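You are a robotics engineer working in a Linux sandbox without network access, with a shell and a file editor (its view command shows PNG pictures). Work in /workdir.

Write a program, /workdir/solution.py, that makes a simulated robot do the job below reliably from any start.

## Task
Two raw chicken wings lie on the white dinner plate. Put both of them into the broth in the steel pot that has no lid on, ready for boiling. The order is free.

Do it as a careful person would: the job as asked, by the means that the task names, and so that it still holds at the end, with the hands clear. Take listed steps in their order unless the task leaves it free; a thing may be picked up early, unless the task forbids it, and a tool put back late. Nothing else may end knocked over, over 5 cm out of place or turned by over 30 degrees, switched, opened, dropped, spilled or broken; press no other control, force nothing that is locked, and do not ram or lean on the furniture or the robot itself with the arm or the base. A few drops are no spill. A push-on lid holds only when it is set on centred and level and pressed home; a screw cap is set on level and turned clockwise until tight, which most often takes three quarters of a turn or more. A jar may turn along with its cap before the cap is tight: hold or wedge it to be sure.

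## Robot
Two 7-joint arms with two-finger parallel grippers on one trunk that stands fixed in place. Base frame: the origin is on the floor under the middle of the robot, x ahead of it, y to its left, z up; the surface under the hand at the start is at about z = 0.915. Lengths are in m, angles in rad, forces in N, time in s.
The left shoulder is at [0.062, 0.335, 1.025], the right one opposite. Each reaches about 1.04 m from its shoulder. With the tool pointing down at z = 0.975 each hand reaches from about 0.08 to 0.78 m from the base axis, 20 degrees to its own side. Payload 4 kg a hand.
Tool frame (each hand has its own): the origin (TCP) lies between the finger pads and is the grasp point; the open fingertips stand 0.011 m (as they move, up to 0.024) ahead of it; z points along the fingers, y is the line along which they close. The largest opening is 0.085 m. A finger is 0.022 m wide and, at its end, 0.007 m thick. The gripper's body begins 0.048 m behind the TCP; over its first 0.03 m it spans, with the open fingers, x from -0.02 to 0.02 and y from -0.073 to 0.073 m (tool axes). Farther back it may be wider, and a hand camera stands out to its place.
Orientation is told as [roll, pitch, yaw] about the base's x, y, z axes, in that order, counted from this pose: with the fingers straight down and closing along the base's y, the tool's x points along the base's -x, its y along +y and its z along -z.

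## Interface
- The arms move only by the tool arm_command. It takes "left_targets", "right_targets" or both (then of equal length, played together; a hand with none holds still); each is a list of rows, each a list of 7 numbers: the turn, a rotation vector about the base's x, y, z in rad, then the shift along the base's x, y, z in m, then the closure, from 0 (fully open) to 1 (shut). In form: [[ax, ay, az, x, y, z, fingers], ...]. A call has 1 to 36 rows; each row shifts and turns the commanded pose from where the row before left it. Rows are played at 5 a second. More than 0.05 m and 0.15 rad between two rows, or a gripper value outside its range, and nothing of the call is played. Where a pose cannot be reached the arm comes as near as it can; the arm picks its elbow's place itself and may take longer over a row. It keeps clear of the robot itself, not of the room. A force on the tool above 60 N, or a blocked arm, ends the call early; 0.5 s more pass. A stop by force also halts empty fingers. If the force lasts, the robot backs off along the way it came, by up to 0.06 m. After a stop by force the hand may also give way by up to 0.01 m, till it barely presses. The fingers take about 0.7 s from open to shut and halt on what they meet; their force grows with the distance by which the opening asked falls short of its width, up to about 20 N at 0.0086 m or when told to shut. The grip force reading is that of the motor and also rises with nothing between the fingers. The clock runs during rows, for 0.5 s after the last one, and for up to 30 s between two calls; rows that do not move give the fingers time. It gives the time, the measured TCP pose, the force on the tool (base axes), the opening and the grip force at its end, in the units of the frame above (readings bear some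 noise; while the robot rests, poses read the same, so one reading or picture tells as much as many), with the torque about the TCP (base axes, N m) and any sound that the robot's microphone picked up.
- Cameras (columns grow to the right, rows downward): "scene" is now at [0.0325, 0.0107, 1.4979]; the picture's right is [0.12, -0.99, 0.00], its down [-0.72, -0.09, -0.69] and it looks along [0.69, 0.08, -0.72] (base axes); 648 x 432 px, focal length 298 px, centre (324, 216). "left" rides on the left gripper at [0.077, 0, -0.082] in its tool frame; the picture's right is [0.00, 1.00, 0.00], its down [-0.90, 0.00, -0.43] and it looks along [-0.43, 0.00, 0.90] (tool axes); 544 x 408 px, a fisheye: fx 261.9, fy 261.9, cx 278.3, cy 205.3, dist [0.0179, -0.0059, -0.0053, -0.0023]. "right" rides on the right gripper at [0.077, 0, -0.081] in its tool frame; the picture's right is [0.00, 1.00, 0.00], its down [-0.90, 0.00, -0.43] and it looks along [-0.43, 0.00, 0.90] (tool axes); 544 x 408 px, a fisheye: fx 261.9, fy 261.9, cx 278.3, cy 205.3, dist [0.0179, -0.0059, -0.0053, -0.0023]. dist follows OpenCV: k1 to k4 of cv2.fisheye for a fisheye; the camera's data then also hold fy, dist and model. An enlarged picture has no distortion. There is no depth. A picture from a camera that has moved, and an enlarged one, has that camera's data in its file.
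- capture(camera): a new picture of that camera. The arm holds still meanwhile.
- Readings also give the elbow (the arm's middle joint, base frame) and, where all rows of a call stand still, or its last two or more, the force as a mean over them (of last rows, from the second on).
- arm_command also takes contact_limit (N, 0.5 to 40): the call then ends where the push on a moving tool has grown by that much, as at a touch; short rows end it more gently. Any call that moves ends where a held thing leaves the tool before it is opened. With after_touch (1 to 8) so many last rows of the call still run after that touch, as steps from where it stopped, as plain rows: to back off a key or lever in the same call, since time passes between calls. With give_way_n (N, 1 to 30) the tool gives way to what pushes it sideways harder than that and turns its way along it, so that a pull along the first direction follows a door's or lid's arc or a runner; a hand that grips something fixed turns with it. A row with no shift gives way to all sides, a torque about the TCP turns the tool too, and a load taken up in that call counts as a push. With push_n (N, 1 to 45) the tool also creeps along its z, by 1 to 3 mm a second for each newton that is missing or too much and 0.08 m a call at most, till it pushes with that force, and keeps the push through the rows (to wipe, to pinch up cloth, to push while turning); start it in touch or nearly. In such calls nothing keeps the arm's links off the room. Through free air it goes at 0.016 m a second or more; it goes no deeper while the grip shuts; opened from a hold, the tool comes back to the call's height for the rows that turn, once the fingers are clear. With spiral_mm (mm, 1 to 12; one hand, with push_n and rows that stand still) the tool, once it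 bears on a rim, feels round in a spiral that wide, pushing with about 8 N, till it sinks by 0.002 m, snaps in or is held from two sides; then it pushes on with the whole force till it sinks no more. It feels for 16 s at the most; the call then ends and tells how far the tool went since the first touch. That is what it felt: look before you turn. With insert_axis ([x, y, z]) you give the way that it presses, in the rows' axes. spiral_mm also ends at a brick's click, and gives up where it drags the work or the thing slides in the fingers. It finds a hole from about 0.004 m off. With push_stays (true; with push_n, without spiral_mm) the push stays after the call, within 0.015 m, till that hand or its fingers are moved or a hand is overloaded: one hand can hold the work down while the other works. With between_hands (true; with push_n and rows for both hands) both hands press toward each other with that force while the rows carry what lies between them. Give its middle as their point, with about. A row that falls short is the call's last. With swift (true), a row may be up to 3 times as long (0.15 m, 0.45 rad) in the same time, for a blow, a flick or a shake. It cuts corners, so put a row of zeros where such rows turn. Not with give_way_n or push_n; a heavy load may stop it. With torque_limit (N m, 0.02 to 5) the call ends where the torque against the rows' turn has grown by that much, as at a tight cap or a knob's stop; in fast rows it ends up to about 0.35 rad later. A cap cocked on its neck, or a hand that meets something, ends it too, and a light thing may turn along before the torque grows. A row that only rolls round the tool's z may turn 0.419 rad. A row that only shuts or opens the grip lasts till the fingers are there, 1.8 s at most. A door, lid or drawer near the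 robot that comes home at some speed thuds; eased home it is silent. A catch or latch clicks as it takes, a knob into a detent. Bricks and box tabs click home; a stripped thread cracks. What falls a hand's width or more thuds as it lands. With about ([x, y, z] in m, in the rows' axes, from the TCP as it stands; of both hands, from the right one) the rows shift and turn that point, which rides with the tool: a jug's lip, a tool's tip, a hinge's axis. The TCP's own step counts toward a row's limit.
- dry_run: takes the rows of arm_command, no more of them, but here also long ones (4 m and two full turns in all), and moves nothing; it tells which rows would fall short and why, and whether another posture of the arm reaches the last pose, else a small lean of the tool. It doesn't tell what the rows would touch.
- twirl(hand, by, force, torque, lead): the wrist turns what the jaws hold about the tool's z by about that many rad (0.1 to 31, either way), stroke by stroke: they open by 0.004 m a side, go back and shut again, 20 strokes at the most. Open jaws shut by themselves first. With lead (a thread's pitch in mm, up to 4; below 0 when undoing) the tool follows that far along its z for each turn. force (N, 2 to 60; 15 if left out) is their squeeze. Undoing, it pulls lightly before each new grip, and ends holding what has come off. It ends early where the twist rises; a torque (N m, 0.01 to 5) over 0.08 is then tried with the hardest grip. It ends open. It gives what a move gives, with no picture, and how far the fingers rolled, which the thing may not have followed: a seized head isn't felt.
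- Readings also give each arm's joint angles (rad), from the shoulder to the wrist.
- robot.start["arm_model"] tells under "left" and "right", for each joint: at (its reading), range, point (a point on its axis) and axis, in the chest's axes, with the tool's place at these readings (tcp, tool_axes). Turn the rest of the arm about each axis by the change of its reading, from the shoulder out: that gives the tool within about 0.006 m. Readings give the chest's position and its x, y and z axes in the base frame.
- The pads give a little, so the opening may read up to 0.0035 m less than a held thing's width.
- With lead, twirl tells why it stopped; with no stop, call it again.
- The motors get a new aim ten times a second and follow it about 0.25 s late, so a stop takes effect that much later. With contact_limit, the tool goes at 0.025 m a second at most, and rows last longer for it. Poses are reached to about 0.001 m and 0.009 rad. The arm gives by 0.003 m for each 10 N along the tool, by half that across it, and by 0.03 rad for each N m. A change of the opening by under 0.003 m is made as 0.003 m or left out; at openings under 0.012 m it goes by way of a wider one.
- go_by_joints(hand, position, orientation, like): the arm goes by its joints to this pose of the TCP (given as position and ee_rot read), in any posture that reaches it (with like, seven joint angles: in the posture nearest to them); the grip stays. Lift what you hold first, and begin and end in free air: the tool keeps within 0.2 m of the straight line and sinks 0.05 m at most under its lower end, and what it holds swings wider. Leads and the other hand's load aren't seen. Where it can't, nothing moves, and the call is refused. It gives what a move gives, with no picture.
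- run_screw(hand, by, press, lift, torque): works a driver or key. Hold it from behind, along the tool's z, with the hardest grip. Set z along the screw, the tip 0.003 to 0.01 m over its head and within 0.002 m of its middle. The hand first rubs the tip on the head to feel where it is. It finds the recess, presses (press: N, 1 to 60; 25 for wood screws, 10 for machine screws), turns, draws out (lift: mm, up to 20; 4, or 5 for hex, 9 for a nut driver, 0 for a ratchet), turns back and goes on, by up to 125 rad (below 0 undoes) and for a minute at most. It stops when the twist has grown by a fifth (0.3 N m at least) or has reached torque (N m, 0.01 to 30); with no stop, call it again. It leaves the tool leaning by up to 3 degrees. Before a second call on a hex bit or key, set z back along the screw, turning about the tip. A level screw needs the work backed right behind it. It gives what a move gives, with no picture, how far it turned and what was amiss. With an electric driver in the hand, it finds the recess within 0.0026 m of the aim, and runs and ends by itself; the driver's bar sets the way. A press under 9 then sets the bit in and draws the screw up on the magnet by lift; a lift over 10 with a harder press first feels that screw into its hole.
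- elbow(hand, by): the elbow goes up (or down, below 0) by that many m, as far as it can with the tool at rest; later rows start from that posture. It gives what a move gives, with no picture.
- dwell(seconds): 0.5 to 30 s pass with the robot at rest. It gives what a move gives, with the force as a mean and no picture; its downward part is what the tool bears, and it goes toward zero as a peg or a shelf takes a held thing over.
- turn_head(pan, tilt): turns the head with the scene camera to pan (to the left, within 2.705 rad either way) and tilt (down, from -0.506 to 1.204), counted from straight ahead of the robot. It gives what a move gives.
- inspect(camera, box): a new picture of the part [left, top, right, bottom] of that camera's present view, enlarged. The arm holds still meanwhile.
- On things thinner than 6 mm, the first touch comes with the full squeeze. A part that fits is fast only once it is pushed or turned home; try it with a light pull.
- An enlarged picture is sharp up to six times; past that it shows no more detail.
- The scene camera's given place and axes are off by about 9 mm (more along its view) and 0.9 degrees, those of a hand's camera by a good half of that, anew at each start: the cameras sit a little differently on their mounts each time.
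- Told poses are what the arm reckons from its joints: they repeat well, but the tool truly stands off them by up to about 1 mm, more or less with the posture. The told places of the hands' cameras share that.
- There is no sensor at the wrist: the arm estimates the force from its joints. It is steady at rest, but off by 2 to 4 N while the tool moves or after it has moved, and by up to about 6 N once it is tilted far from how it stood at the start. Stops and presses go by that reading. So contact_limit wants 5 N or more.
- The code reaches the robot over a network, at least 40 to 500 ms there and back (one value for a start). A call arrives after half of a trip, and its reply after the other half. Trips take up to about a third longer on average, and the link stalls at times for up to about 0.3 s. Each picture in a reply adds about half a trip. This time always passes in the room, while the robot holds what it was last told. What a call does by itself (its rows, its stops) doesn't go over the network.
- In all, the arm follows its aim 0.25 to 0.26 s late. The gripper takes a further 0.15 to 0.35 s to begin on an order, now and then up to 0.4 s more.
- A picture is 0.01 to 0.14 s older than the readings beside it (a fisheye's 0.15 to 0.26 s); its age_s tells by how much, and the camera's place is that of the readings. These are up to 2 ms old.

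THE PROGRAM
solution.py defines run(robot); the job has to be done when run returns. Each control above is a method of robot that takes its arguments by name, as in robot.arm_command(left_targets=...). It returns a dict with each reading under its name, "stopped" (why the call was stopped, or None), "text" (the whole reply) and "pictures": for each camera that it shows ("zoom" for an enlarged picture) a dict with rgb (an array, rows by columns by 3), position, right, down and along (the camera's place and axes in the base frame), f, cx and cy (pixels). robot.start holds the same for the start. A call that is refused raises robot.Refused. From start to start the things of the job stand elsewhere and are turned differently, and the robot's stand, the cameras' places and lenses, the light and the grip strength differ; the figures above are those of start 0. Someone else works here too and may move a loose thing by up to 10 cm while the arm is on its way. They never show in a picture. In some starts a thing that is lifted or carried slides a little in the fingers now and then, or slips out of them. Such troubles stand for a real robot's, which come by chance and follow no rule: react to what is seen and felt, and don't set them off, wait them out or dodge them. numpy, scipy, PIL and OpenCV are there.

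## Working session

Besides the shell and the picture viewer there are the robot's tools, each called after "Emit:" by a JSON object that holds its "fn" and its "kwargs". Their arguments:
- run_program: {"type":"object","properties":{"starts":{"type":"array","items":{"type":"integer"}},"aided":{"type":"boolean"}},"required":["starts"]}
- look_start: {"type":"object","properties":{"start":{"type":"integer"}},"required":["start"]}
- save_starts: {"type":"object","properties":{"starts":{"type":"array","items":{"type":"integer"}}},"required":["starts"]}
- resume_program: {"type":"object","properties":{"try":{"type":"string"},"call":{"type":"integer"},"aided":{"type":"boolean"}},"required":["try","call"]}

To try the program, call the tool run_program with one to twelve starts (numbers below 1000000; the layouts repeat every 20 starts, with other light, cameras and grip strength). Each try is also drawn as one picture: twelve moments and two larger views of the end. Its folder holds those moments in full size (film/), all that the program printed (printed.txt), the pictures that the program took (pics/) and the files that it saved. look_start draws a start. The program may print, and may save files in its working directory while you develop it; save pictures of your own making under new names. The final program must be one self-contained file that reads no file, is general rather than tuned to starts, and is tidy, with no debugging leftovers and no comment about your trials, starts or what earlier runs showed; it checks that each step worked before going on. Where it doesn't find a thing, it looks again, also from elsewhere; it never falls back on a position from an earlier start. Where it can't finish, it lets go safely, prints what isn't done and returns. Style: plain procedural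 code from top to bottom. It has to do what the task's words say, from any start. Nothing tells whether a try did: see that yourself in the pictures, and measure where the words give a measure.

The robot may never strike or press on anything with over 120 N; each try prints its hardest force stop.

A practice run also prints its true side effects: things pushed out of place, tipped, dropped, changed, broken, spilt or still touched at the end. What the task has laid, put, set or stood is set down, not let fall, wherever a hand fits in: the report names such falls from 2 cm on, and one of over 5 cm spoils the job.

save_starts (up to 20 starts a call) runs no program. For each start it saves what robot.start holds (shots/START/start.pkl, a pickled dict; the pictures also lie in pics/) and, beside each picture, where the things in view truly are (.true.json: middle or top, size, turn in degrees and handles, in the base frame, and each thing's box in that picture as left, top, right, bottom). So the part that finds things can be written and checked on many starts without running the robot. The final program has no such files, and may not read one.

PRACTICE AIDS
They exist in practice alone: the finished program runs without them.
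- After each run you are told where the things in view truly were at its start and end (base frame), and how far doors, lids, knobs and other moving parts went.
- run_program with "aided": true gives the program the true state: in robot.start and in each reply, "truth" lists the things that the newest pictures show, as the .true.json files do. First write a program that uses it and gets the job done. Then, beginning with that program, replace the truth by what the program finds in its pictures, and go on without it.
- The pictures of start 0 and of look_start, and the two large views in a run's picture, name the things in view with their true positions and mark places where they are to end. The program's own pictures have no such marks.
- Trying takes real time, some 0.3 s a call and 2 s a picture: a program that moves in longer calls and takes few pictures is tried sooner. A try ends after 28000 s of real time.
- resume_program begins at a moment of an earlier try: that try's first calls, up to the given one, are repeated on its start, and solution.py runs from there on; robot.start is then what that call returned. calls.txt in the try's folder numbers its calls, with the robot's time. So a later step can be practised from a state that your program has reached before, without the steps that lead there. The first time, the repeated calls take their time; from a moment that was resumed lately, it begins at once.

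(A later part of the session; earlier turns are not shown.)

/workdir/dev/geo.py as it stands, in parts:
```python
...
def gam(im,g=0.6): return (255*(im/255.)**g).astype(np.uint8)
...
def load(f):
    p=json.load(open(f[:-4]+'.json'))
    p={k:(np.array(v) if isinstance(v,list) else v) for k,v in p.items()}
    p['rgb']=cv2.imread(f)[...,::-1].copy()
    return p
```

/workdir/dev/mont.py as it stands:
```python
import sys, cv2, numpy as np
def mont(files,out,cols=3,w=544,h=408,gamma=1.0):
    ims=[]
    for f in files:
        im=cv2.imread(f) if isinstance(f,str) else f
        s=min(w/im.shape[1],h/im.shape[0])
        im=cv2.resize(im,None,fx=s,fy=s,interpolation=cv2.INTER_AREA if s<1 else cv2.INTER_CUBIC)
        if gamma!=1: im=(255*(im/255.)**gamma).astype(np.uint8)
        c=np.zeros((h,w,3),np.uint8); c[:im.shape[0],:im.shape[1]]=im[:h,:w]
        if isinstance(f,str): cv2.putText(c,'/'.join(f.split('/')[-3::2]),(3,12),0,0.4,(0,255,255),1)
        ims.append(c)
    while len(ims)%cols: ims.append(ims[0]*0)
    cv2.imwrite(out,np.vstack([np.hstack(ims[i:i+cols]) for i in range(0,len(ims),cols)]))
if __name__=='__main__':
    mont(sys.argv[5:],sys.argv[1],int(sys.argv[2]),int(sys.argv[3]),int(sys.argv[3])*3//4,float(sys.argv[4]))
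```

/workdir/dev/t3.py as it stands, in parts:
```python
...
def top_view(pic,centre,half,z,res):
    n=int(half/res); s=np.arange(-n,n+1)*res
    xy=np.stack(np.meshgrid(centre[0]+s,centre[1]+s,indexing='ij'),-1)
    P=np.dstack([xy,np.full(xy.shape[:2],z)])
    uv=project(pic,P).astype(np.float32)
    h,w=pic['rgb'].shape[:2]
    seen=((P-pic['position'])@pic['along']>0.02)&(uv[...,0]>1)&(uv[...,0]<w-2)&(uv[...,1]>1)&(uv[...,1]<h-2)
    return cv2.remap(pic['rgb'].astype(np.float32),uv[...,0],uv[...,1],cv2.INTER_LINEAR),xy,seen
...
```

View /workdir/pics/a.png

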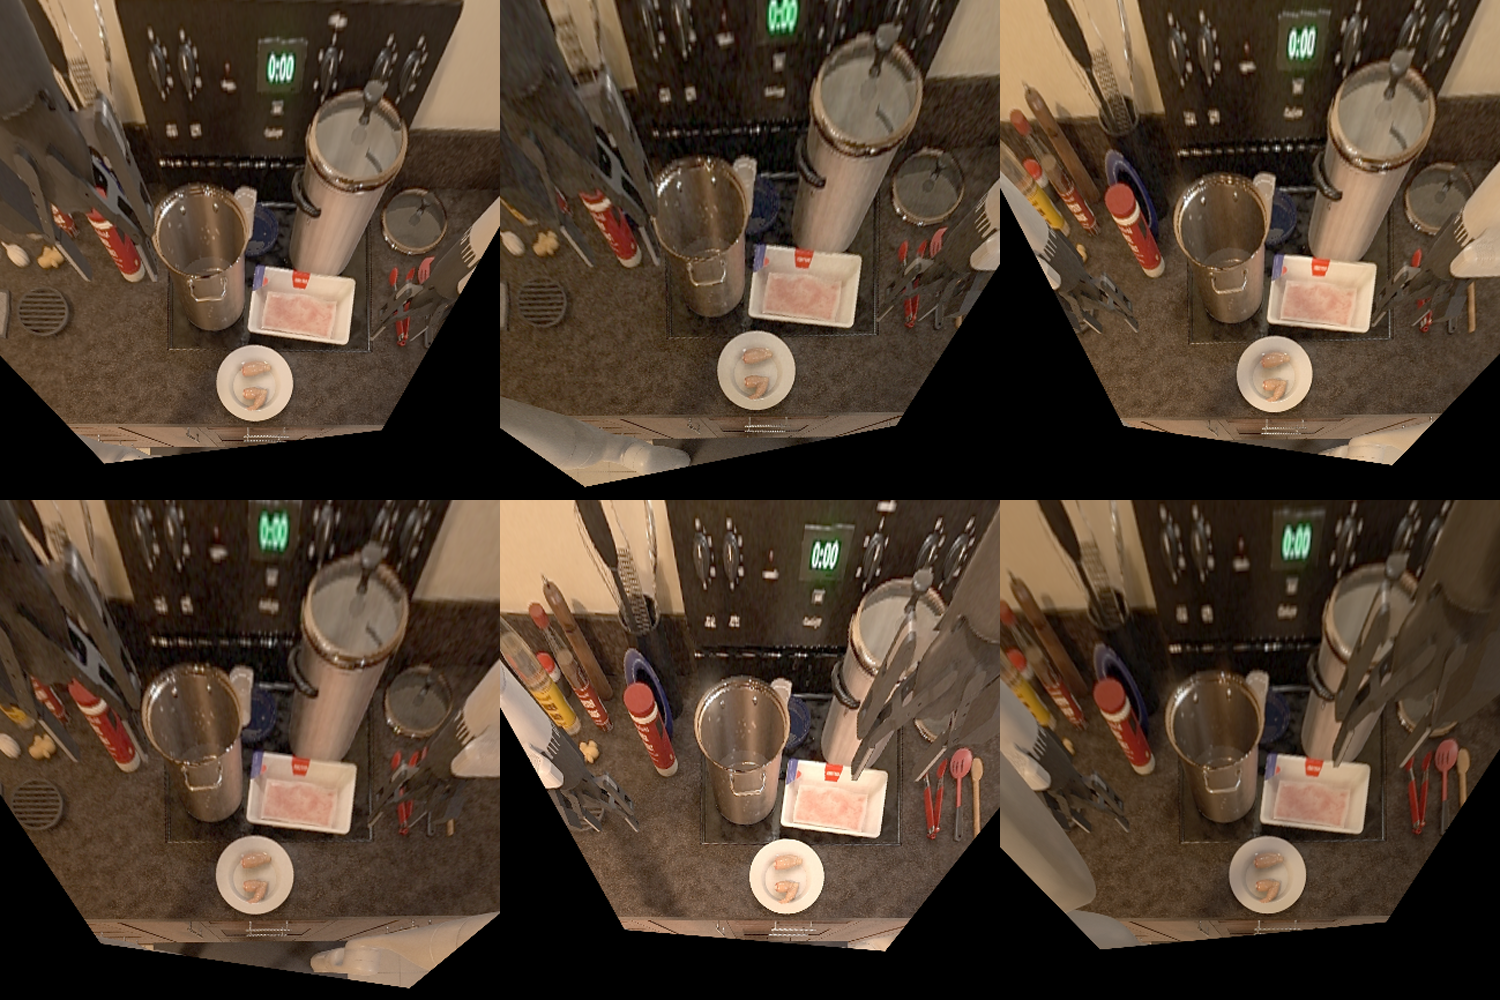

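```bash
cd /workdir; sed -n '/^def top_view/,/^ims=/p' dev/t3.py | head -n -1 > dev/tv.py; sed -i '1i from geo import *\nfrom scipy import ndimage' dev/tv.py; cat > dev/t4.py <<'EOF'
import pickle,sys,json; sys.path.insert(0,'dev')
from tv import *
from mont import mont
ims=[]
for i in range(20):
    s=pickle.load(open(f'shots/{i}/start.pkl','rb'))
    T={o['name']:o for o in json.load(open(f'shots/{i}/pics/000_scene.true.json'))['things']}
    for cam in ('left','right','scene'):
        pic=s['pictures'][cam]
        if cam!='scene' and s[cam+'_position'][2]<1.2: continue
        c=np.array(T['dinner plate']['centre'][:2])
        rgb,xy,seen=top_view(pic,c+[0.15,0],0.32,0.94,0.002)
        d=np.linalg.norm(xy-c,axis=2)
        white=np.median(rgb[(d>0.09)&(d<0.11)],0)
        L=np.log(cv2.GaussianBlur(rgb,(0,0),1)+3)-np.log(white+3)
        rg=L[...,0]-L[...,1]; gb=L[...,1]-L[...,2]
        W=(d<0.08)&(rg>0.12)
        P=np.linalg.norm(xy-T['soaked meat pad']['centre'][:2],axis=2)<0.05
        C=np.linalg.norm(xy-c-[0.03,0.22],axis=2)<0.05
        f=lambda m:' '.join(str(np.round(np.percentile(a[m],[10,50,90]),2)) for a in(L[...,0],rg,gb))
        if cam!='scene' or i<4: print(i,cam,white.round(),'W',f(W),'P',f(P),'C',f(C))
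        if i in(0,3,15,17) and cam!='scene':
            ims+= [gam(rgb[::-1,::-1,::-1],0.8)]+[cv2.applyColorMap(np.clip((a[::-1,::-1]+0.1)*500,0,255).astype(np.uint8),cv2.COLORMAP_JET) for a in(rg,gb)]
mont(ims,'pics/a.png',6,300,300)
EOF
python3 dev/t4.py
```

```text
0 left [156. 122.  94.] W [-0.3  -0.11 -0.  ] [0.16 0.24 0.33] [0.08 0.17 0.25] P [-1.48 -0.01  0.06] [0.06 0.25 0.35] [0.01 0.05 0.17] C [-1.75 -1.6  -1.32] [0.16 0.2  0.3 ] [0.12 0.21 0.38]
0 scene [189. 155. 128.] W [-0.22 -0.09 -0.  ] [0.16 0.23 0.33] [0.13 0.21 0.28] P [-0.03  0.03  0.07] [0.09 0.22 0.3 ] [0.02 0.07 0.09] C [-1.67 -1.51 -1.31] [0.2  0.24 0.29] [0.24 0.34 0.45]Traceback (most recent call last):
  File "/workdir/dev/t4.py", line 18, in <module>
    P=np.linalg.norm(xy-T['soaked meat pad']['centre'][:2],axis=2)<0.05
                        ~^^^^^^^^^^^^^^^^^^^
KeyError: 'soaked meat pad'
```

View /workdir/pics/a.png

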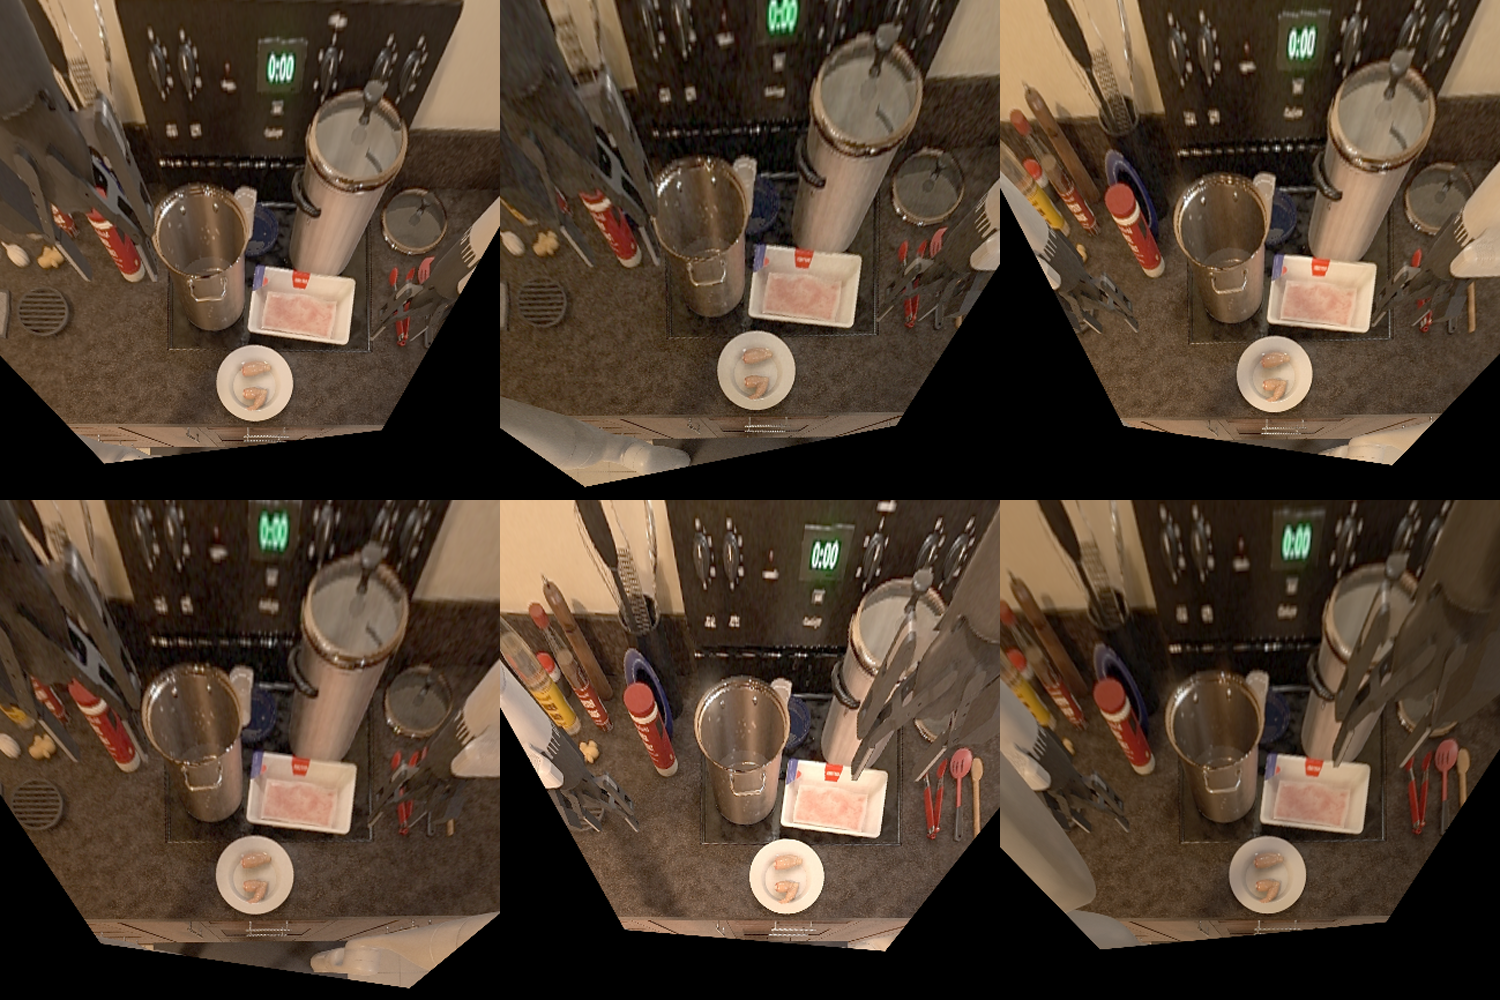

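```bash
cd /workdir; cat > solution.py <<'EOF'
import numpy as np, pickle
from scipy.spatial.transform import Rotation as Rot
SIDE={'left':1,'right':-1}
def shoulder(hand): return np.array([0.06,0.33*SIDE[hand],1.025])
def unit(a): return np.array([np.cos(a),np.sin(a)])
def bearing(hand,xy):
    d=np.asarray(xy)[:2]-shoulder(hand)[:2]; return np.arctan2(d[1],d[0])
def turn_of(pose):
    # pose: x y z yaw lean_x lean_y
    return Rot.from_rotvec([pose[5],-pose[4],0])*Rot.from_euler('z',pose[3])
def pose_of(arm):
    st,hand=arm['state'],arm['hand']
    p=np.array(st[hand+'_position']); R=Rot.from_euler('xyz',st[hand+'_ee_rot'])
    z=R.apply([0,0,-1]); lean=z[:2]/np.sinc(np.arccos(min(1,-z[2]))/np.pi)
    yaw=(Rot.from_rotvec([lean[1],-lean[0],0]).inv()*R).as_rotvec()[2]
    b=bearing(hand,p)
    return np.r_[p,b+(yaw-b)%(2*np.pi),lean]
def move(robot,arm,poses,opening,step=0.035,**kw):
    hand=arm['hand']; at=pose_of(arm); rows=[]
    for goal in poses:
        d=np.asarray(goal,float)-at
        n=int(np.ceil(max(np.linalg.norm(d[:3])/step,np.linalg.norm(d[3:])/0.12,1)))
        for k in range(n):
            rows.append([*(turn_of(at+d/n)*turn_of(at).inv()).as_rotvec(),*(d[:3]/n),1-opening/0.085]); at=at+d/n
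    for k in range(0,len(rows),36):
        r=arm['state']=robot.arm_command(**{hand+'_targets':[[float(v) for v in x] for x in rows[k:k+36]]},**kw)
        print(r['t'],'w',round(opening,4),[r[hand+k] for k in ('_position','_force','_opening','_finger_force','_joint angles')], r['stopped'], [k for k in r if not k.startswith(('left_','right_','chest','head','left joints','t','stopped','pictures'))])
        if r['stopped']: return r['stopped']
LOG=[]
def shot(robot,arm,cam,tag,box=None):
    r=robot.inspect(camera=cam,box=box) if box else robot.capture(camera=cam)
    LOG.append((tag,list(r['pictures'].values())[0],{k:v for k,v in arm['state'].items() if k not in('pictures','truth')},r['truth']))
    print('   shot',tag,[(o['name'][:5],o['centre']) for o in r['truth'] if o['name'] in('chicken wing','stock pot','dinner plate')])
    return r['truth']
def get(T,n): return [np.array(o['centre']) for o in T if o['name']==n]
def run(robot):
    st=robot.start
    for hand in ('right','left'):
        arm={'hand':hand,'state':st}; s=SIDE[hand]
        p=np.array(st[hand+'_position'])
        d=np.array([0.34,0.40*s,1.22])-p
        up=max(d[2],0); n=int(np.ceil(np.linalg.norm(d)/0.035))
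        st=robot.arm_command(**{hand+'_targets':[[0,0,0,*map(float,d/n),0]]*n}); print(st['text'])
    robot.turn_head(pan=0,tilt=0.78)
    arm={'hand':'left','state':st}
    T=shot(robot,arm,'scene','scene')
    st=robot.go_by_joints(hand='left',position=[0.34,0.36,1.22],orientation=[0,0,np.pi],like=[0,0.1,0,1.1,0,1.9,0]); print(st['text'])
    arm={'hand':'left','state':st}
    T=shot(robot,arm,'scene','scene2')
    plate=get(T,'dinner plate')[0]; pot=get(T,'stock pot')[0]
    a=bearing('left',pot); u=unit(a); v=unit(a+np.pi/2)
    def inpot(z,lean,du=0,dv=0,sl=0): return [*(pot[:2]+du*u+dv*v),z,a+np.pi,*(lean*u+sl*v)]
    move(robot,arm,[inpot(1.22,0.35,-0.05)],0.085)
    T=shot(robot,arm,'left','pot')
    move(robot,arm,[[*(plate[:2]+[-0.02,0]),1.2,np.pi,0,0]],0.085)
    T=shot(robot,arm,'left','plate')
    plate=get(T,'dinner plate')[0]
    move(robot,arm,[[*(plate[:2]+[0.06,0]),1.05,np.pi,0,0]],0.085)
    T=shot(robot,arm,'left','cal')
    T=shot(robot,arm,'left','calzoom',[128,200,428,360])
    move(robot,arm,[[*(plate[:2]+[-0.05,0]),1.10,np.pi,0,0]],0.085)
    for (k,dx,dy,yaw,w0,w,side) in [(0,0.008,0.02,98,0.056,0.025,-1),(-1,0.002,0.003,101.5,0.07,0.035,1)]:
        yaw=np.radians(yaw)
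        T=shot(robot,arm,'left','wings')
        W=sorted([x for x in get(T,'chicken wing') if x[0]<0.55],key=lambda x:x[0])
        if not W: break
        x,y=W[k][:2]+[dx,dy]
        move(robot,arm,[[x,y+0.04,1.10,yaw,0,0],[x,y+0.04,1.06,yaw,0,0]],w0)
        shot(robot,arm,'left','near')
        move(robot,arm,[[x,y,1.0,yaw,0,0]],w0)
        shot(robot,arm,'left','low')
        move(robot,arm,[[x,y,0.945 if k==0 else 0.953,yaw,0,0]],w0,step=0.005,contact_limit=6)
        shot(robot,arm,'left','down')
        move(robot,arm,[pose_of(arm)],w)
        move(robot,arm,[[x,y,1.02,yaw,0,0]],w,step=0.015)
        shot(robot,arm,'left','lift')
        move(robot,arm,[[0.43,y+0.02,1.18,(yaw+a+np.pi)/2,0,0],inpot(1.19,0.4,-0.03)],w)
        T=shot(robot,arm,'left','over')
        if arm['state']['left_finger_force']>3:
            pot=get(T,'stock pot')[0]
            move(robot,arm,[inpot(1.15,0.36),inpot(1.08,0.28)],w,step=0.02)
            move(robot,arm,[inpot(1.0,0.18,-0.005,side*0.03,side*0.18)],w,step=0.01,contact_limit=8)
            move(robot,arm,[inpot(0.94,0.18,-0.005,side*0.033,side*0.18)],w,step=0.005,contact_limit=6)
            shot(robot,arm,'left','floor')
            move(robot,arm,[pose_of(arm)],w0)
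            move(robot,arm,[inpot(1.0,0.18,-0.005,side*0.025,side*0.18)],w0,step=0.01)
            move(robot,arm,[inpot(1.08,0.28),inpot(1.17,0.36,-0.03)],w0)
        move(robot,arm,[pose_of(arm)],0.085)
        shot(robot,arm,'left','inpot')
        move(robot,arm,[[*(plate[:2]+[0.03,0]),1.18,np.pi,0,0],[*(plate[:2]+[-0.05,0]),1.10,np.pi,0,0]],0.085)
    shot(robot,arm,'left','end')
    pickle.dump(LOG,open('log.pkl','wb'))
EOF
```

```text
(no output)
```

Emit:
{"fn": "run_program", "kwargs": {"starts": [1,3,4,15,17,19], "aided": true}}

```text
start 1: the program ran to its end; ended at 96 s after 59 calls; force stops 0; side effects: none; picture: runs/006_start1/film.png
truly, at the start (base frame, m): chicken wing middle [0.414, -0.12, 0.938]; stock pot middle [0.68, 0.033, 1.003], turned -90.0 degrees; chicken wing middle [0.317, -0.122, 0.936]; dinner plate middle [0.36, -0.12, 0.927], turned -90.0 degrees; salt canister lid middle [0.789, 0.327, 1.06], turned -28.0 degrees; trivet middle [0.62, 0.64, 0.924], turned -90.0 degrees; red salt canister middle [0.789, 0.327, 0.989], turned -28.0 degrees
truly, at the end (base frame, m): chicken wing middle [0.698, 0.066, 0.938]; stock pot middle [0.68, 0.033, 1.003], turned -90.0 degrees; chicken wing middle [0.675, -0.016, 0.935]; dinner plate middle [0.36, -0.12, 0.927], turned -90.0 degrees; top pantry drawers pan drawer middle [0.447, -0.18, 0.782], slid to 0.0 (shut 0.0, open 0.475); foam meat tray middle [0.623, -0.281, 0.938], turned -97.0 degrees; soaked meat pad middle [0.622, -0.283, 0.922], its own corners [[0.566, -0.141, 0.921], [0.529, -0.397, 0.921], [0.669, -0.42, 0.928], [0.708, -0.168, 0.925]], 100% lying open
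truly, parts that move: left rear knob turns from 180 (shut) to 0 (open) degrees: 180 at the start, 180 to 180 on the way, 180 at the end; left front knob turns from 180 (shut) to 0 (open) degrees: 180 at the start, 180 to 180 on the way, 180 at the end; top pantry drawers pan drawer slides from 0 (shut) to 475 (open) mm: 0 at the start, 0 to 0 on the way, 0 at the end; middle pantry drawers pan drawer slides from 0 (shut) to 475 (open) mm: 0 at the start, 0 to 0 on the way, 0 at the end; timer start button slides from 0 (shut) to 4 (open) mm: -0 at the start, -0 to -0 on the way, -0 at the end
tock', [0.68, 0.033, 1.003]), ('chick', [0.675, -0.016, 0.935]), ('dinne', [0.36, -0.12, 0.927])]
69.8 w 0.035 [[0.4162, -0.1178, 0.9545], [-0.3, 0.0, 0.7], 0.0372, 15.0, [0.749, 0.719, -0.305, 1.136, 0.208, 1.316, 0.335]] None []
71.5 w 0.035 [[0.4158, -0.1162, 1.0192], [-1.3, -0.1, -1.0], 0.0368, 13.6, [0.756, 0.682, -0.309, 0.993, 0.195, 1.492, 0.354]] None []
   shot lift [('chick', [0.415, -0.118, 1.001]), ('stock', [0.68, 0.033, 1.003]), ('chick', [0.675, -0.016, 0.935]), ('dinne', [0.36, -0.12, 0.927])]
73.5 w 0.035 [[0.4293, -0.0975, 1.1732], [0.3, -0.1, -1.7], 0.0368, 12.7, [0.85, 0.744, -0.007, 0.337, -0.003, 2.053, 0.075]] None ['left hand out of reach, approached as far as the arm can']
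   shot over [('chick', [0.429, -0.1, 1.155]), ('stock', [0.68, 0.033, 1.003]), ('chick', [0.675, -0.016, 0.935]), ('dinne', [0.36, -0.12, 0.927])]
78.1 w 0.035 [[0.6794, 0.0329, 1.081], [0.5, 0.9, -1.6], 0.0368, 13.2, [0.464, 0.759, 0.054, 0.656, -0.04, 1.443, 0.012]] None []
82.2 w 0.035 [[0.6889, 0.0627, 0.9991], [0.2, 0.8, -2.7], 0.0368, 12.8, [0.529, 0.841, 0.131, 0.75, 0.086, 1.375, -0.009]] None []
85.0 w 0.035 [[0.69, 0.0642, 0.9574], [1.1, 1.3, 0.0], 0.0368, 13.4, [0.531, 0.855, 0.131, 0.855, 0.089, 1.26, -0.031]] stopped in row 11 (left hand): the force on the tool changed by as much as was asked; the commanded pose now lies on the row's line, as far along as the tool got []
   shot floor [('chick', [0.696, 0.064, 0.941]), ('stock', [0.68, 0.033, 1.003]), ('chick', [0.675, -0.016, 0.935]), ('dinne', [0.36, -0.12, 0.927])]
87.0 w 0.07 [[0.6892, 0.0642, 0.9571], [0.4, 1.3, -1.0], 0.0708, 0.0, [0.532, 0.853, 0.131, 0.86, 0.089, 1.257, -0.031]] None []
88.6 w 0.07 [[0.6863, 0.0583, 1.0008], [0.6, 1.1, -0.3], 0.0708, 0.0, [0.531, 0.836, 0.124, 0.756, 0.084, 1.372, -0.014]] None []
90.6 w 0.07 [[0.653, 0.0458, 1.1697], [1.1, 0.3, 1.1], 0.0708, 0.1, [0.463, 0.634, 0.044, 0.627, -0.026, 1.522, 0.007]] None []
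91.8 w 0.085 [[0.6528, 0.0456, 1.1694], [0.9, -0.5, 0.4], 0.0852, 0.0, [0.463, 0.632, 0.044, 0.632, -0.026, 1.518, 0.007]] None []
   shot inpot [('chick', [0.698, 0.066, 0.938]), ('stock', [0.68, 0.033, 1.003]), ('chick', [0.675, -0.016, 0.935]), ('dinne', [0.36, -0.12, 0.927])]
95.3 w 0.085 [[0.3097, -0.1197, 1.0997], [0.5, -0.1, -1.5], 0.0852, 0.0, [1.052, 0.496, -0.023, 1.03, 0.014, 1.614, -1.07]] None []
   shot end [('chick', [0.698, 0.066, 0.938]), ('stock', [0.68, 0.033, 1.003]), ('chick', [0.675, -0.016, 0.935]), ('dinne', [0.36, -0.12, 0.927])]

start 3: the program crashed; ended at 15 s after 6 calls; force stops 0; side effects: none; picture: runs/006_start3/film.png
truly, at the start (base frame, m): chicken wing middle [0.414, -0.02, 0.938]; stock pot middle [0.68, 0.133, 1.003], turned -90.0 degrees; chicken wing middle [0.317, -0.022, 0.936]; foam meat tray middle [0.623, -0.181, 0.938], turned -97.0 degrees; soaked meat pad middle [0.622, -0.183, 0.922], its own corners [[0.566, -0.041, 0.921], [0.529, -0.297, 0.921], [0.669, -0.32, 0.928], [0.708, -0.068, 0.925]], 100% lying open; dinner plate middle [0.36, -0.02, 0.927], turned -90.0 degrees; tongs middle [0.656, -0.545, 0.93], turned 0.0 degrees; top pantry drawers pan drawer middle [0.447, -0.08, 0.782], slid to 0.0 (shut 0.0, open 0.475)
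truly, at the end (base frame, m): chicken wing middle [0.414, -0.02, 0.938]; stock pot middle [0.68, 0.133, 1.003], turned -90.0 degrees; chicken wing middle [0.317, -0.022, 0.936]; tongs middle [0.656, -0.545, 0.93], turned 0.0 degrees
truly, parts that move: top pantry drawers pan drawer slides from 0 (shut) to 475 (open) mm: 0 at the start, 0 to 0 on the way, 0 at the end
orce: 0.3
right_joint angles: [-1.925, -0.171, -1.344, 1.307, -0.176, 1.868, -2.608]
right_elbow: [0.0769, -0.2541, 1.438]
right joints allow a turn about the tool's z of: [0.873, -5.76]
chest position: [0.0002, -0.0002, 1.0248]
chest axes: [[1.0, 0.0, -0.0001], [0.0, 1.0, 0.0], [0.0001, 0.0, 1.0]]
head pan, tilt: [0.195, 0.768]
t: 4.2
left_position: [0.3397, 0.4003, 1.2196]
left_ee_rot: [-0.005, 0.002, 0.0]
left_force: [1.5, -2.7, 1.2]
left_torque: [0.47, 0.11, 0.05]
left_opening: 0.0852
left_finger_force: 0.2
left_joint angles: [1.318, -0.264, 1.168, 1.36, 0.25, 1.88, 3.056]
left_elbow: [0.0432, 0.4332, 1.4331]
right_position: [0.3398, -0.4, 1.2199]
right_ee_rot: [0.0, 0.0, 0.002]
right_force: [-0.8, 0.2, -0.6]
right_torque: [0.0, -0.14, 0.13]
right_opening: 0.0852
right_finger_force: 0.1
right_joint angles: [-1.922, -0.173, -1.34, 1.309, -0.176, 1.869, -2.608]
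right_elbow: [0.0771, -0.2531, 1.4379]
left joints allow a turn about the tool's z of: [0.349, -6.283]
chest position: [0.0001, -0.0002, 1.0248]
chest axes: [[1.0, 0.0, 0.0], [0.0, 1.0, 0.0], [0.0, 0.0, 1.0]]
head pan, tilt: [0.195, 0.768]
   shot scene [('chick', [0.414, -0.02, 0.938]), ('stock', [0.68, 0.133, 1.003]), ('chick', [0.317, -0.022, 0.936])]
t: 14.6
left_position: [0.3402, 0.3598, 1.22]
left_ee_rot: [0.0, 0.004, -3.142]
left_force: [2.9, -1.4, 0.8]
left_torque: [0.28, 0.4, -0.06]
left_opening: 0.0852
left_finger_force: 0.0
left_joint angles: [-0.072, -0.054, 0.035, 1.353, 0.002, 1.84, 0.106]
left_elbow: [0.0378, 0.3339, 1.4449]
right_position: [0.3396, -0.3999, 1.2199]
right_ee_rot: [0.0, 0.0, 0.002]
right_force: [-0.5, -0.1, 0.3]
right_torque: [0.22, -0.08, 0.05]
right_opening: 0.0852
right_finger_force: 0.1
right_joint angles: [-1.923, -0.173, -1.342, 1.309, -0.176, 1.869, -2.608]
right_elbow: [0.0771, -0.2531, 1.4379]
chest position: [0.0001, -0.0002, 1.0248]
chest axes: [[1.0, 0.0, 0.0], [0.0, 1.0, 0.0], [0.0, 0.0, 1.0]]
head pan, tilt: [0.0, 0.782]
   shot scene2 [('chick', [0.414, -0.02, 0.938]), ('stock', [0.68, 0.133, 1.003]), ('chick', [0.317, -0.022, 0.936])]
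Traceback (most recent call last):
  File "solution.py", line 50, in run
    plate=get(T,'dinner plate')[0]; pot=get(T,'stock pot')[0]
          ~~~~~~~~~~~~~~~~~~~~~^^^
IndexError: list index out of range

start 4: the program ran to its end; ended at 94 s after 59 calls; force stops 0; side effects: none; picture: runs/006_start4/film.png
truly, at the start (base frame, m): chicken wing middle [0.414, -0.12, 0.938]; stock pot middle [0.68, 0.033, 1.003], turned -90.0 degrees; chicken wing middle [0.317, -0.122, 0.936]; salt canister lid middle [0.789, 0.327, 1.06], turned -28.0 degrees; red salt canister middle [0.789, 0.327, 0.989], turned -28.0 degrees; dinner plate middle [0.36, -0.12, 0.927], turned -90.0 degrees; trivet middle [0.62, 0.64, 0.924], turned -90.0 degrees; blue ceramic salt pig middle [0.895, 0.341, 0.996], turned -90.0 degrees
truly, at the end (base frame, m): chicken wing middle [0.697, 0.063, 0.938]; stock pot middle [0.68, 0.033, 1.003], turned -90.0 degrees; chicken wing middle [0.675, -0.014, 0.935]; dinner plate middle [0.36, -0.12, 0.927], turned -90.0 degrees; top pantry drawers pan drawer middle [0.447, -0.18, 0.782], slid to 0.0 (shut 0.0, open 0.475); foam meat tray middle [0.623, -0.281, 0.938], turned -97.0 degrees; soaked meat pad middle [0.622, -0.283, 0.922], its own corners [[0.566, -0.141, 0.921], [0.529, -0.397, 0.921], [0.669, -0.42, 0.928], [0.708, -0.168, 0.925]], 100% lying open
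truly, parts that move: left rear knob turns from 180 (shut) to 0 (open) degrees: 180 at the start, 180 to 180 on the way, 180 at the end; left front knob turns from 180 (shut) to 0 (open) degrees: 180 at the start, 180 to 180 on the way, 180 at the end; top pantry drawers pan drawer slides from 0 (shut) to 475 (open) mm: 0 at the start, 0 to 0 on the way, 0 at the end; middle pantry drawers pan drawer slides from 0 (shut) to 475 (open) mm: 0 at the start, 0 to 0 on the way, 0 at the end; timer start button slides from 0 (shut) to 4 (open) mm: -0 at the start, -0 to -0 on the way, -0 at the end
stock', [0.68, 0.033, 1.003]), ('chick', [0.675, -0.014, 0.935]), ('dinne', [0.36, -0.12, 0.927])]
69.5 w 0.035 [[0.4155, -0.1168, 0.9538], [0.4, -1.6, 2.0], 0.0381, 14.4, [0.764, 0.705, -0.258, 1.157, 0.169, 1.292, 0.361]] None []
71.0 w 0.035 [[0.4159, -0.1166, 1.0198], [0.0, 0.4, -3.3], 0.0378, 12.5, [0.778, 0.679, -0.26, 0.99, 0.164, 1.492, 0.374]] None []
   shot lift [('chick', [0.415, -0.12, 1.002]), ('stock', [0.68, 0.033, 1.003]), ('chick', [0.675, -0.014, 0.935]), ('dinne', [0.36, -0.12, 0.927])]
72.9 w 0.035 [[0.4289, -0.0976, 1.1701], [0.9, -0.1, -1.4], 0.0371, 12.6, [0.855, 0.745, -0.005, 0.344, 0.002, 2.051, 0.077]] None ['left hand out of reach, approached as far as the arm can']
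   shot over [('chick', [0.43, -0.101, 1.152]), ('stock', [0.68, 0.033, 1.003]), ('chick', [0.675, -0.014, 0.935]), ('dinne', [0.36, -0.12, 0.927])]
77.5 w 0.035 [[0.6798, 0.0324, 1.0801], [0.3, 0.2, -0.6], 0.0371, 12.1, [0.464, 0.756, 0.054, 0.667, -0.04, 1.433, 0.014]] None []
81.5 w 0.035 [[0.6886, 0.0633, 1.0003], [0.8, -0.1, -0.7], 0.0371, 12.3, [0.525, 0.84, 0.129, 0.75, 0.082, 1.377, -0.009]] None []
84.6 w 0.035 [[0.6898, 0.0633, 0.9543], [0.5, -0.2, 1.6], 0.0371, 12.2, [0.529, 0.855, 0.126, 0.866, 0.087, 1.246, -0.026]] stopped in row 13 (left hand): the force on the tool changed by as much as was asked; the commanded pose now lies on the row's line, as far along as the tool got []
   shot floor [('chick', [0.696, 0.062, 0.939]), ('stock', [0.68, 0.033, 1.003]), ('chick', [0.675, -0.014, 0.935]), ('dinne', [0.36, -0.12, 0.927])]
86.0 w 0.07 [[0.6896, 0.0635, 0.9535], [0.3, -1.4, -1.0], 0.0704, 0.0, [0.529, 0.855, 0.126, 0.869, 0.087, 1.244, -0.026]] None []
87.6 w 0.07 [[0.6858, 0.0574, 1.0004], [-0.1, 0.3, -1.8], 0.0704, 0.0, [0.541, 0.846, 0.133, 0.737, 0.091, 1.391, -0.03]] None []
89.4 w 0.07 [[0.6536, 0.0462, 1.17], [0.6, -0.2, -1.0], 0.0704, 0.0, [0.457, 0.635, 0.04, 0.621, -0.03, 1.525, 0.012]] None []
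90.5 w 0.085 [[0.6535, 0.0462, 1.1693], [1.0, 0.1, -0.9], 0.0851, 0.1, [0.457, 0.635, 0.04, 0.627, -0.03, 1.522, 0.012]] None []
   shot inpot [('chick', [0.697, 0.063, 0.938]), ('stock', [0.68, 0.033, 1.003]), ('chick', [0.675, -0.014, 0.935]), ('dinne', [0.36, -0.12, 0.927])]
94.0 w 0.085 [[0.3094, -0.1199, 1.1007], [1.3, 0.1, 0.0], 0.0851, 0.1, [1.049, 0.497, -0.03, 1.025, 0.017, 1.618, -1.066]] None []
   shot end [('chick', [0.697, 0.063, 0.938]), ('stock', [0.68, 0.033, 1.003]), ('chick', [0.675, -0.014, 0.935]), ('dinne', [0.36, -0.12, 0.927])]

start 15: the program ran to its end; ended at 95 s after 59 calls; force stops 0; side effects: none; picture: runs/006_start15/film.png
truly, at the start (base frame, m): chicken wing middle [0.414, -0.12, 0.938]; stock pot middle [0.68, 0.033, 1.003], turned -90.0 degrees; chicken wing middle [0.317, -0.122, 0.936]; dinner plate middle [0.36, -0.12, 0.927], turned -90.0 degrees; salt canister lid middle [0.789, 0.327, 1.06], turned -28.0 degrees; trivet middle [0.62, 0.64, 0.924], turned -90.0 degrees; red salt canister middle [0.789, 0.327, 0.989], turned -28.0 degrees
truly, at the end (base frame, m): chicken wing middle [0.697, 0.063, 0.938]; stock pot middle [0.68, 0.033, 1.003], turned -90.0 degrees; chicken wing middle [0.675, -0.014, 0.935]; dinner plate middle [0.36, -0.12, 0.927], turned -90.0 degrees; top pantry drawers pan drawer middle [0.447, -0.18, 0.782], slid to 0.0 (shut 0.0, open 0.475); foam meat tray middle [0.623, -0.281, 0.938], turned -97.0 degrees; soaked meat pad middle [0.622, -0.283, 0.922], its own corners [[0.566, -0.141, 0.921], [0.529, -0.397, 0.921], [0.669, -0.42, 0.928], [0.708, -0.168, 0.925]], 100% lying open
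truly, parts that move: left rear knob turns from 180 (shut) to 0 (open) degrees: 180 at the start, 180 to 180 on the way, 180 at the end; left front knob turns from 180 (shut) to 0 (open) degrees: 180 at the start, 180 to 180 on the way, 180 at the end; top pantry drawers pan drawer slides from 0 (shut) to 475 (open) mm: 0 at the start, 0 to 0 on the way, 0 at the end; middle pantry drawers pan drawer slides from 0 (shut) to 475 (open) mm: 0 at the start, 0 to 0 on the way, 0 at the end; timer start button slides from 0 (shut) to 4 (open) mm: -0 at the start, -0 to -0 on the way, -0 at the end

   shot down [('chick', [0.414, -0.12, 0.938]), ('stock', [0.68, 0.033, 1.003]), ('chick', [0.675, -0.014, 0.935]), ('dinne', [0.36, -0.12, 0.927])]
69.2 w 0.035 [[0.4153, -0.1166, 0.9545], [0.5, -0.2, 0.4], 0.0381, 14.3, [0.752, 0.709, -0.283, 1.155, 0.183, 1.297, 0.358]] None []
70.9 w 0.035 [[0.416, -0.1172, 1.019], [-0.3, -0.2, -1.8], 0.0378, 13.1, [0.771, 0.679, -0.281, 0.995, 0.18, 1.487, 0.363]] None []
   shot lift [('chick', [0.416, -0.121, 1.001]), ('stock', [0.68, 0.033, 1.003]), ('chick', [0.675, -0.014, 0.935]), ('dinne', [0.36, -0.12, 0.927])]
74.7 w 0.035 [[0.6538, 0.0451, 1.1901], [0.4, -1.2, -2.7], 0.0371, 12.5, [0.459, 0.62, 0.049, 0.597, -0.04, 1.531, 0.012]] None []
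   shot over [('chick', [0.663, 0.041, 1.175]), ('stock', [0.68, 0.033, 1.003]), ('chick', [0.675, -0.014, 0.935]), ('dinne', [0.36, -0.12, 0.927])]
76.9 w 0.035 [[0.6791, 0.0332, 1.0807], [2.5, -0.4, -2.0], 0.0371, 12.0, [0.463, 0.75, 0.047, 0.679, -0.033, 1.426, 0.012]] None []
80.9 w 0.035 [[0.6887, 0.0623, 0.9988], [1.7, -1.2, -2.3], 0.0371, 12.1, [0.527, 0.845, 0.124, 0.745, 0.089, 1.381, -0.014]] None []
83.9 w 0.035 [[0.6902, 0.0642, 0.9539], [1.5, -1.7, -0.2], 0.0378, 12.5, [0.527, 0.852, 0.122, 0.874, 0.094, 1.237, -0.031]] stopped in row 12 (left hand): the force on the tool changed by as much as was asked; the commanded pose now lies on the row's line, as far along as the tool got []
   shot floor [('chick', [0.697, 0.063, 0.939]), ('stock', [0.68, 0.033, 1.003]), ('chick', [0.675, -0.014, 0.935]), ('dinne', [0.36, -0.12, 0.927])]
85.3 w 0.07 [[0.6891, 0.0639, 0.9528], [0.2, -1.0, -3.0], 0.0704, 0.0, [0.525, 0.857, 0.12, 0.867, 0.091, 1.248, -0.03]] None []
86.9 w 0.07 [[0.6863, 0.0585, 1.0002], [1.4, -1.4, -2.3], 0.0704, 0.2, [0.534, 0.834, 0.122, 0.763, 0.093, 1.367, -0.024]] None []
88.7 w 0.07 [[0.6531, 0.0463, 1.1698], [0.1, 0.1, -2.6], 0.0704, 0.0, [0.459, 0.637, 0.037, 0.618, -0.021, 1.531, 0.01]] None []
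90.1 w 0.085 [[0.6532, 0.0463, 1.1696], [0.2, 0.1, -1.9], 0.0851, 0.1, [0.459, 0.637, 0.037, 0.621, -0.021, 1.527, 0.012]] None []
   shot inpot [('chick', [0.697, 0.063, 0.938]), ('stock', [0.68, 0.033, 1.003]), ('chick', [0.675, -0.014, 0.935]), ('dinne', [0.36, -0.12, 0.927])]
94.3 w 0.085 [[0.3104, -0.1208, 1.1004], [1.0, -1.4, -0.5], 0.0851, 0.2, [1.047, 0.496, -0.03, 1.028, 0.016, 1.613, -1.07]] None []
   shot end [('chick', [0.697, 0.063, 0.938]), ('stock', [0.68, 0.033, 1.003]), ('chick', [0.675, -0.014, 0.935]), ('dinne', [0.36, -0.12, 0.927])]

start 17: the program ran to its end; ended at 110 s after 59 calls; force stops 0; side effects: none; picture: runs/006_start17/film.png
truly, at the start (base frame, m): chicken wing middle [0.414, -0.07, 0.938]; stock pot middle [0.68, 0.083, 1.003], turned -90.0 degrees; chicken wing middle [0.317, -0.072, 0.936]; dinner plate middle [0.36, -0.07, 0.927], turned -90.0 degrees; salt canister lid middle [0.789, 0.377, 1.06], turned -28.0 degrees; red salt canister middle [0.789, 0.377, 0.989], turned -28.0 degrees
truly, at the end (base frame, m): chicken wing middle [0.697, 0.114, 0.938]; stock pot middle [0.68, 0.083, 1.003], turned -90.0 degrees; chicken wing middle [0.68, 0.036, 0.935]; dinner plate middle [0.36, -0.07, 0.927], turned -90.0 degrees; top pantry drawers pan drawer middle [0.447, -0.13, 0.782], slid to 0.0 (shut 0.0, open 0.475); foam meat tray middle [0.623, -0.231, 0.938], turned -97.0 degrees; soaked meat pad middle [0.622, -0.233, 0.922], its own corners [[0.566, -0.091, 0.921], [0.529, -0.347, 0.921], [0.669, -0.37, 0.928], [0.708, -0.118, 0.925]], 100% lying open
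truly, parts that move: left rear knob turns from 180 (shut) to 0 (open) degrees: 180 at the start, 180 to 180 on the way, 180 at the end; left front knob turns from 180 (shut) to 0 (open) degrees: 180 at the start, 180 to 180 on the way, 180 at the end; top pantry drawers pan drawer slides from 0 (shut) to 475 (open) mm: 0 at the start, 0 to 0 on the way, 0 at the end; middle pantry drawers pan drawer slides from 0 (shut) to 475 (open) mm: 0 at the start, 0 to 0 on the way, 0 at the end; timer start button slides from 0 (shut) to 4 (open) mm: -0 at the start, -0 to -0 on the way, -0 at the end
48, 0.304]] None []
   shot down [('chick', [0.414, -0.07, 0.938]), ('stock', [0.68, 0.083, 1.003]), ('chick', [0.68, 0.036, 0.935]), ('dinne', [0.36, -0.07, 0.927])]
81.2 w 0.035 [[0.4164, -0.0663, 0.9543], [-0.2, 0.5, 2.5], 0.0386, 12.8, [0.555, 0.656, -0.506, 1.311, 0.309, 1.25, 0.3]] None []
83.6 w 0.035 [[0.4162, -0.0668, 1.0196], [0.6, 0.5, -1.6], 0.0378, 11.4, [0.572, 0.616, -0.511, 1.159, 0.288, 1.44, 0.326]] None []
   shot lift [('chick', [0.416, -0.07, 1.001]), ('stock', [0.68, 0.083, 1.003]), ('chick', [0.68, 0.036, 0.935]), ('dinne', [0.36, -0.07, 0.927])]
87.5 w 0.035 [[0.6531, 0.0945, 1.1897], [-0.3, 1.4, -2.2], 0.0378, 10.9, [0.248, 0.557, -0.323, 0.744, 0.22, 1.461, -0.094]] None []
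   shot over [('chick', [0.662, 0.09, 1.174]), ('stock', [0.68, 0.083, 1.003]), ('chick', [0.68, 0.036, 0.935]), ('dinne', [0.36, -0.07, 0.927])]
90.2 w 0.035 [[0.6797, 0.0826, 1.0806], [1.0, 1.6, 0.1], 0.0378, 11.5, [0.265, 0.71, -0.3, 0.78, 0.225, 1.391, -0.096]] None []
94.5 w 0.035 [[0.6861, 0.1127, 0.9994], [0.8, 0.2, 0.8], 0.0378, 11.1, [0.337, 0.789, -0.206, 0.869, 0.346, 1.34, -0.145]] None []
97.8 w 0.035 [[0.6882, 0.114, 0.9546], [0.8, -0.2, 3.3], 0.0378, 11.7, [0.332, 0.806, -0.194, 0.981, 0.353, 1.21, -0.176]] stopped in row 12 (left hand): the force on the tool changed by as much as was asked; the commanded pose now lies on the row's line, as far along as the tool got []
   shot floor [('chick', [0.696, 0.113, 0.939]), ('stock', [0.68, 0.083, 1.003]), ('chick', [0.68, 0.036, 0.935]), ('dinne', [0.36, -0.07, 0.927])]
100.1 w 0.07 [[0.6875, 0.1142, 0.9535], [0.6, -0.4, 2.1], 0.0698, 0.1, [0.33, 0.805, -0.194, 0.986, 0.353, 1.204, -0.178]] None []
102.0 w 0.07 [[0.6845, 0.1081, 1.0008], [1.4, 1.5, -0.5], 0.0698, 0.0, [0.353, 0.791, -0.194, 0.86, 0.342, 1.351, -0.148]] None []
104.0 w 0.07 [[0.6522, 0.0942, 1.1689], [1.3, 1.1, 1.0], 0.0698, 0.0, [0.26, 0.574, -0.286, 0.761, 0.188, 1.461, -0.086]] None []
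105.7 w 0.085 [[0.652, 0.0941, 1.1697], [0.7, 1.2, 0.5], 0.0846, 0.1, [0.262, 0.574, -0.286, 0.759, 0.188, 1.463, -0.086]] None []
   shot inpot [('chick', [0.697, 0.114, 0.938]), ('stock', [0.68, 0.083, 1.003]), ('chick', [0.68, 0.036, 0.935]), ('dinne', [0.36, -0.07, 0.927])]
109.8 w 0.085 [[0.3104, -0.0696, 1.0996], [3.1, 0.8, -0.4], 0.0846, 0.0, [0.848, 0.398, -0.26, 1.201, 0.099, 1.555, -1.091]] None []
   shot end [('chick', [0.697, 0.114, 0.938]), ('stock', [0.68, 0.083, 1.003]), ('chick', [0.68, 0.036, 0.935]), ('dinne', [0.36, -0.07, 0.927])]

start 19: the program ran to its end; ended at 96 s after 59 calls; force stops 0; side effects: none; picture: runs/006_start19/film.png
truly, at the start (base frame, m): chicken wing middle [0.414, -0.07, 0.938]; stock pot middle [0.68, 0.083, 1.003], turned -90.0 degrees; chicken wing middle [0.317, -0.072, 0.936]; dinner plate middle [0.36, -0.07, 0.927], turned -90.0 degrees
truly, at the end (base frame, m): chicken wing middle [0.695, 0.115, 0.938]; stock pot middle [0.68, 0.083, 1.003], turned -90.0 degrees; chicken wing middle [0.678, 0.036, 0.935]; dinner plate middle [0.36, -0.07, 0.927], turned -90.0 degrees; top pantry drawers pan drawer middle [0.447, -0.13, 0.782], slid to 0.0 (shut 0.0, open 0.475); foam meat tray middle [0.623, -0.231, 0.938], turned -97.0 degrees; soaked meat pad middle [0.622, -0.233, 0.922], its own corners [[0.566, -0.091, 0.921], [0.529, -0.347, 0.921], [0.669, -0.37, 0.928], [0.708, -0.118, 0.925]], 100% lying open
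truly, parts that move: left rear knob turns from 180 (shut) to 0 (open) degrees: 180 at the start, 180 to 180 on the way, 180 at the end; left front knob turns from 180 (shut) to 0 (open) degrees: 180 at the start, 180 to 180 on the way, 180 at the end; top pantry drawers pan drawer slides from 0 (shut) to 475 (open) mm: 0 at the start, 0 to 0 on the way, 0 at the end; middle pantry drawers pan drawer slides from 0 (shut) to 475 (open) mm: 0 at the start, 0 to 0 on the way, 0 at the end; timer start button slides from 0 (shut) to 4 (open) mm: -0 at the start, -0 to -0 on the way, -0 at the end
e []
   shot down [('chick', [0.414, -0.07, 0.938]), ('stock', [0.68, 0.083, 1.003]), ('chick', [0.678, 0.036, 0.935]), ('dinne', [0.36, -0.07, 0.927])]
71.5 w 0.035 [[0.4158, -0.0671, 0.9536], [-1.6, 0.1, 1.3], 0.0381, 14.0, [0.644, 0.627, -0.344, 1.319, 0.211, 1.225, 0.374]] None []
73.1 w 0.035 [[0.4161, -0.0671, 1.0197], [0.8, -0.4, -1.2], 0.0376, 12.5, [0.649, 0.585, -0.353, 1.173, 0.194, 1.412, 0.394]] None []
   shot lift [('chick', [0.416, -0.07, 1.002]), ('stock', [0.68, 0.083, 1.003]), ('chick', [0.678, 0.036, 0.935]), ('dinne', [0.36, -0.07, 0.927])]
76.5 w 0.035 [[0.6524, 0.0936, 1.1914], [-1.6, -0.2, -0.8], 0.0376, 12.6, [0.325, 0.548, -0.127, 0.73, 0.08, 1.468, -0.03]] None []
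   shot over [('chick', [0.662, 0.09, 1.176]), ('stock', [0.68, 0.083, 1.003]), ('chick', [0.678, 0.036, 0.935]), ('dinne', [0.36, -0.07, 0.927])]
78.7 w 0.035 [[0.68, 0.0832, 1.0792], [0.1, -0.1, -1.5], 0.0376, 13.3, [0.33, 0.696, -0.119, 0.789, 0.082, 1.377, -0.035]] None []
82.7 w 0.035 [[0.6858, 0.1124, 0.9999], [-0.3, -0.9, -2.0], 0.0376, 12.1, [0.412, 0.78, -0.026, 0.871, 0.218, 1.328, -0.089]] None []
85.8 w 0.035 [[0.6881, 0.1146, 0.9544], [-0.6, -1.6, 1.7], 0.0376, 12.7, [0.4, 0.798, -0.03, 0.983, 0.22, 1.194, -0.099]] stopped in row 13 (left hand): the force on the tool changed by as much as was asked; the commanded pose now lies on the row's line, as far along as the tool got []
   shot floor [('chick', [0.695, 0.114, 0.939]), ('stock', [0.68, 0.083, 1.003]), ('chick', [0.678, 0.036, 0.935]), ('dinne', [0.36, -0.07, 0.927])]
87.4 w 0.07 [[0.6873, 0.1145, 0.953], [-0.2, -1.4, -0.1], 0.0704, 0.0, [0.401, 0.796, -0.03, 0.99, 0.22, 1.189, -0.103]] None []
89.0 w 0.07 [[0.6847, 0.1083, 1.0008], [-0.2, -2.0, -1.2], 0.0704, 0.0, [0.412, 0.775, -0.031, 0.876, 0.213, 1.321, -0.086]] None []
90.8 w 0.07 [[0.6519, 0.0947, 1.1693], [-0.5, -1.7, -0.1], 0.0704, 0.1, [0.333, 0.564, -0.112, 0.759, 0.08, 1.461, -0.042]] None []
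92.0 w 0.085 [[0.6519, 0.0944, 1.17], [-1.1, -1.2, 0.4], 0.0852, 0.1, [0.335, 0.564, -0.112, 0.757, 0.08, 1.463, -0.042]] None []
   shot inpot [('chick', [0.695, 0.115, 0.938]), ('stock', [0.68, 0.083, 1.003]), ('chick', [0.678, 0.036, 0.935]), ('dinne', [0.36, -0.07, 0.927])]
95.4 w 0.085 [[0.31, -0.0705, 1.0998], [-0.4, -1.4, 1.2], 0.0852, 0.1, [0.937, 0.386, -0.113, 1.208, 0.038, 1.546, -1.045]] None []
   shot end [('chick', [0.695, 0.115, 0.938]), ('stock', [0.68, 0.083, 1.003]), ('chick', [0.678, 0.036, 0.935]), ('dinne', [0.36, -0.07, 0.927])]
```

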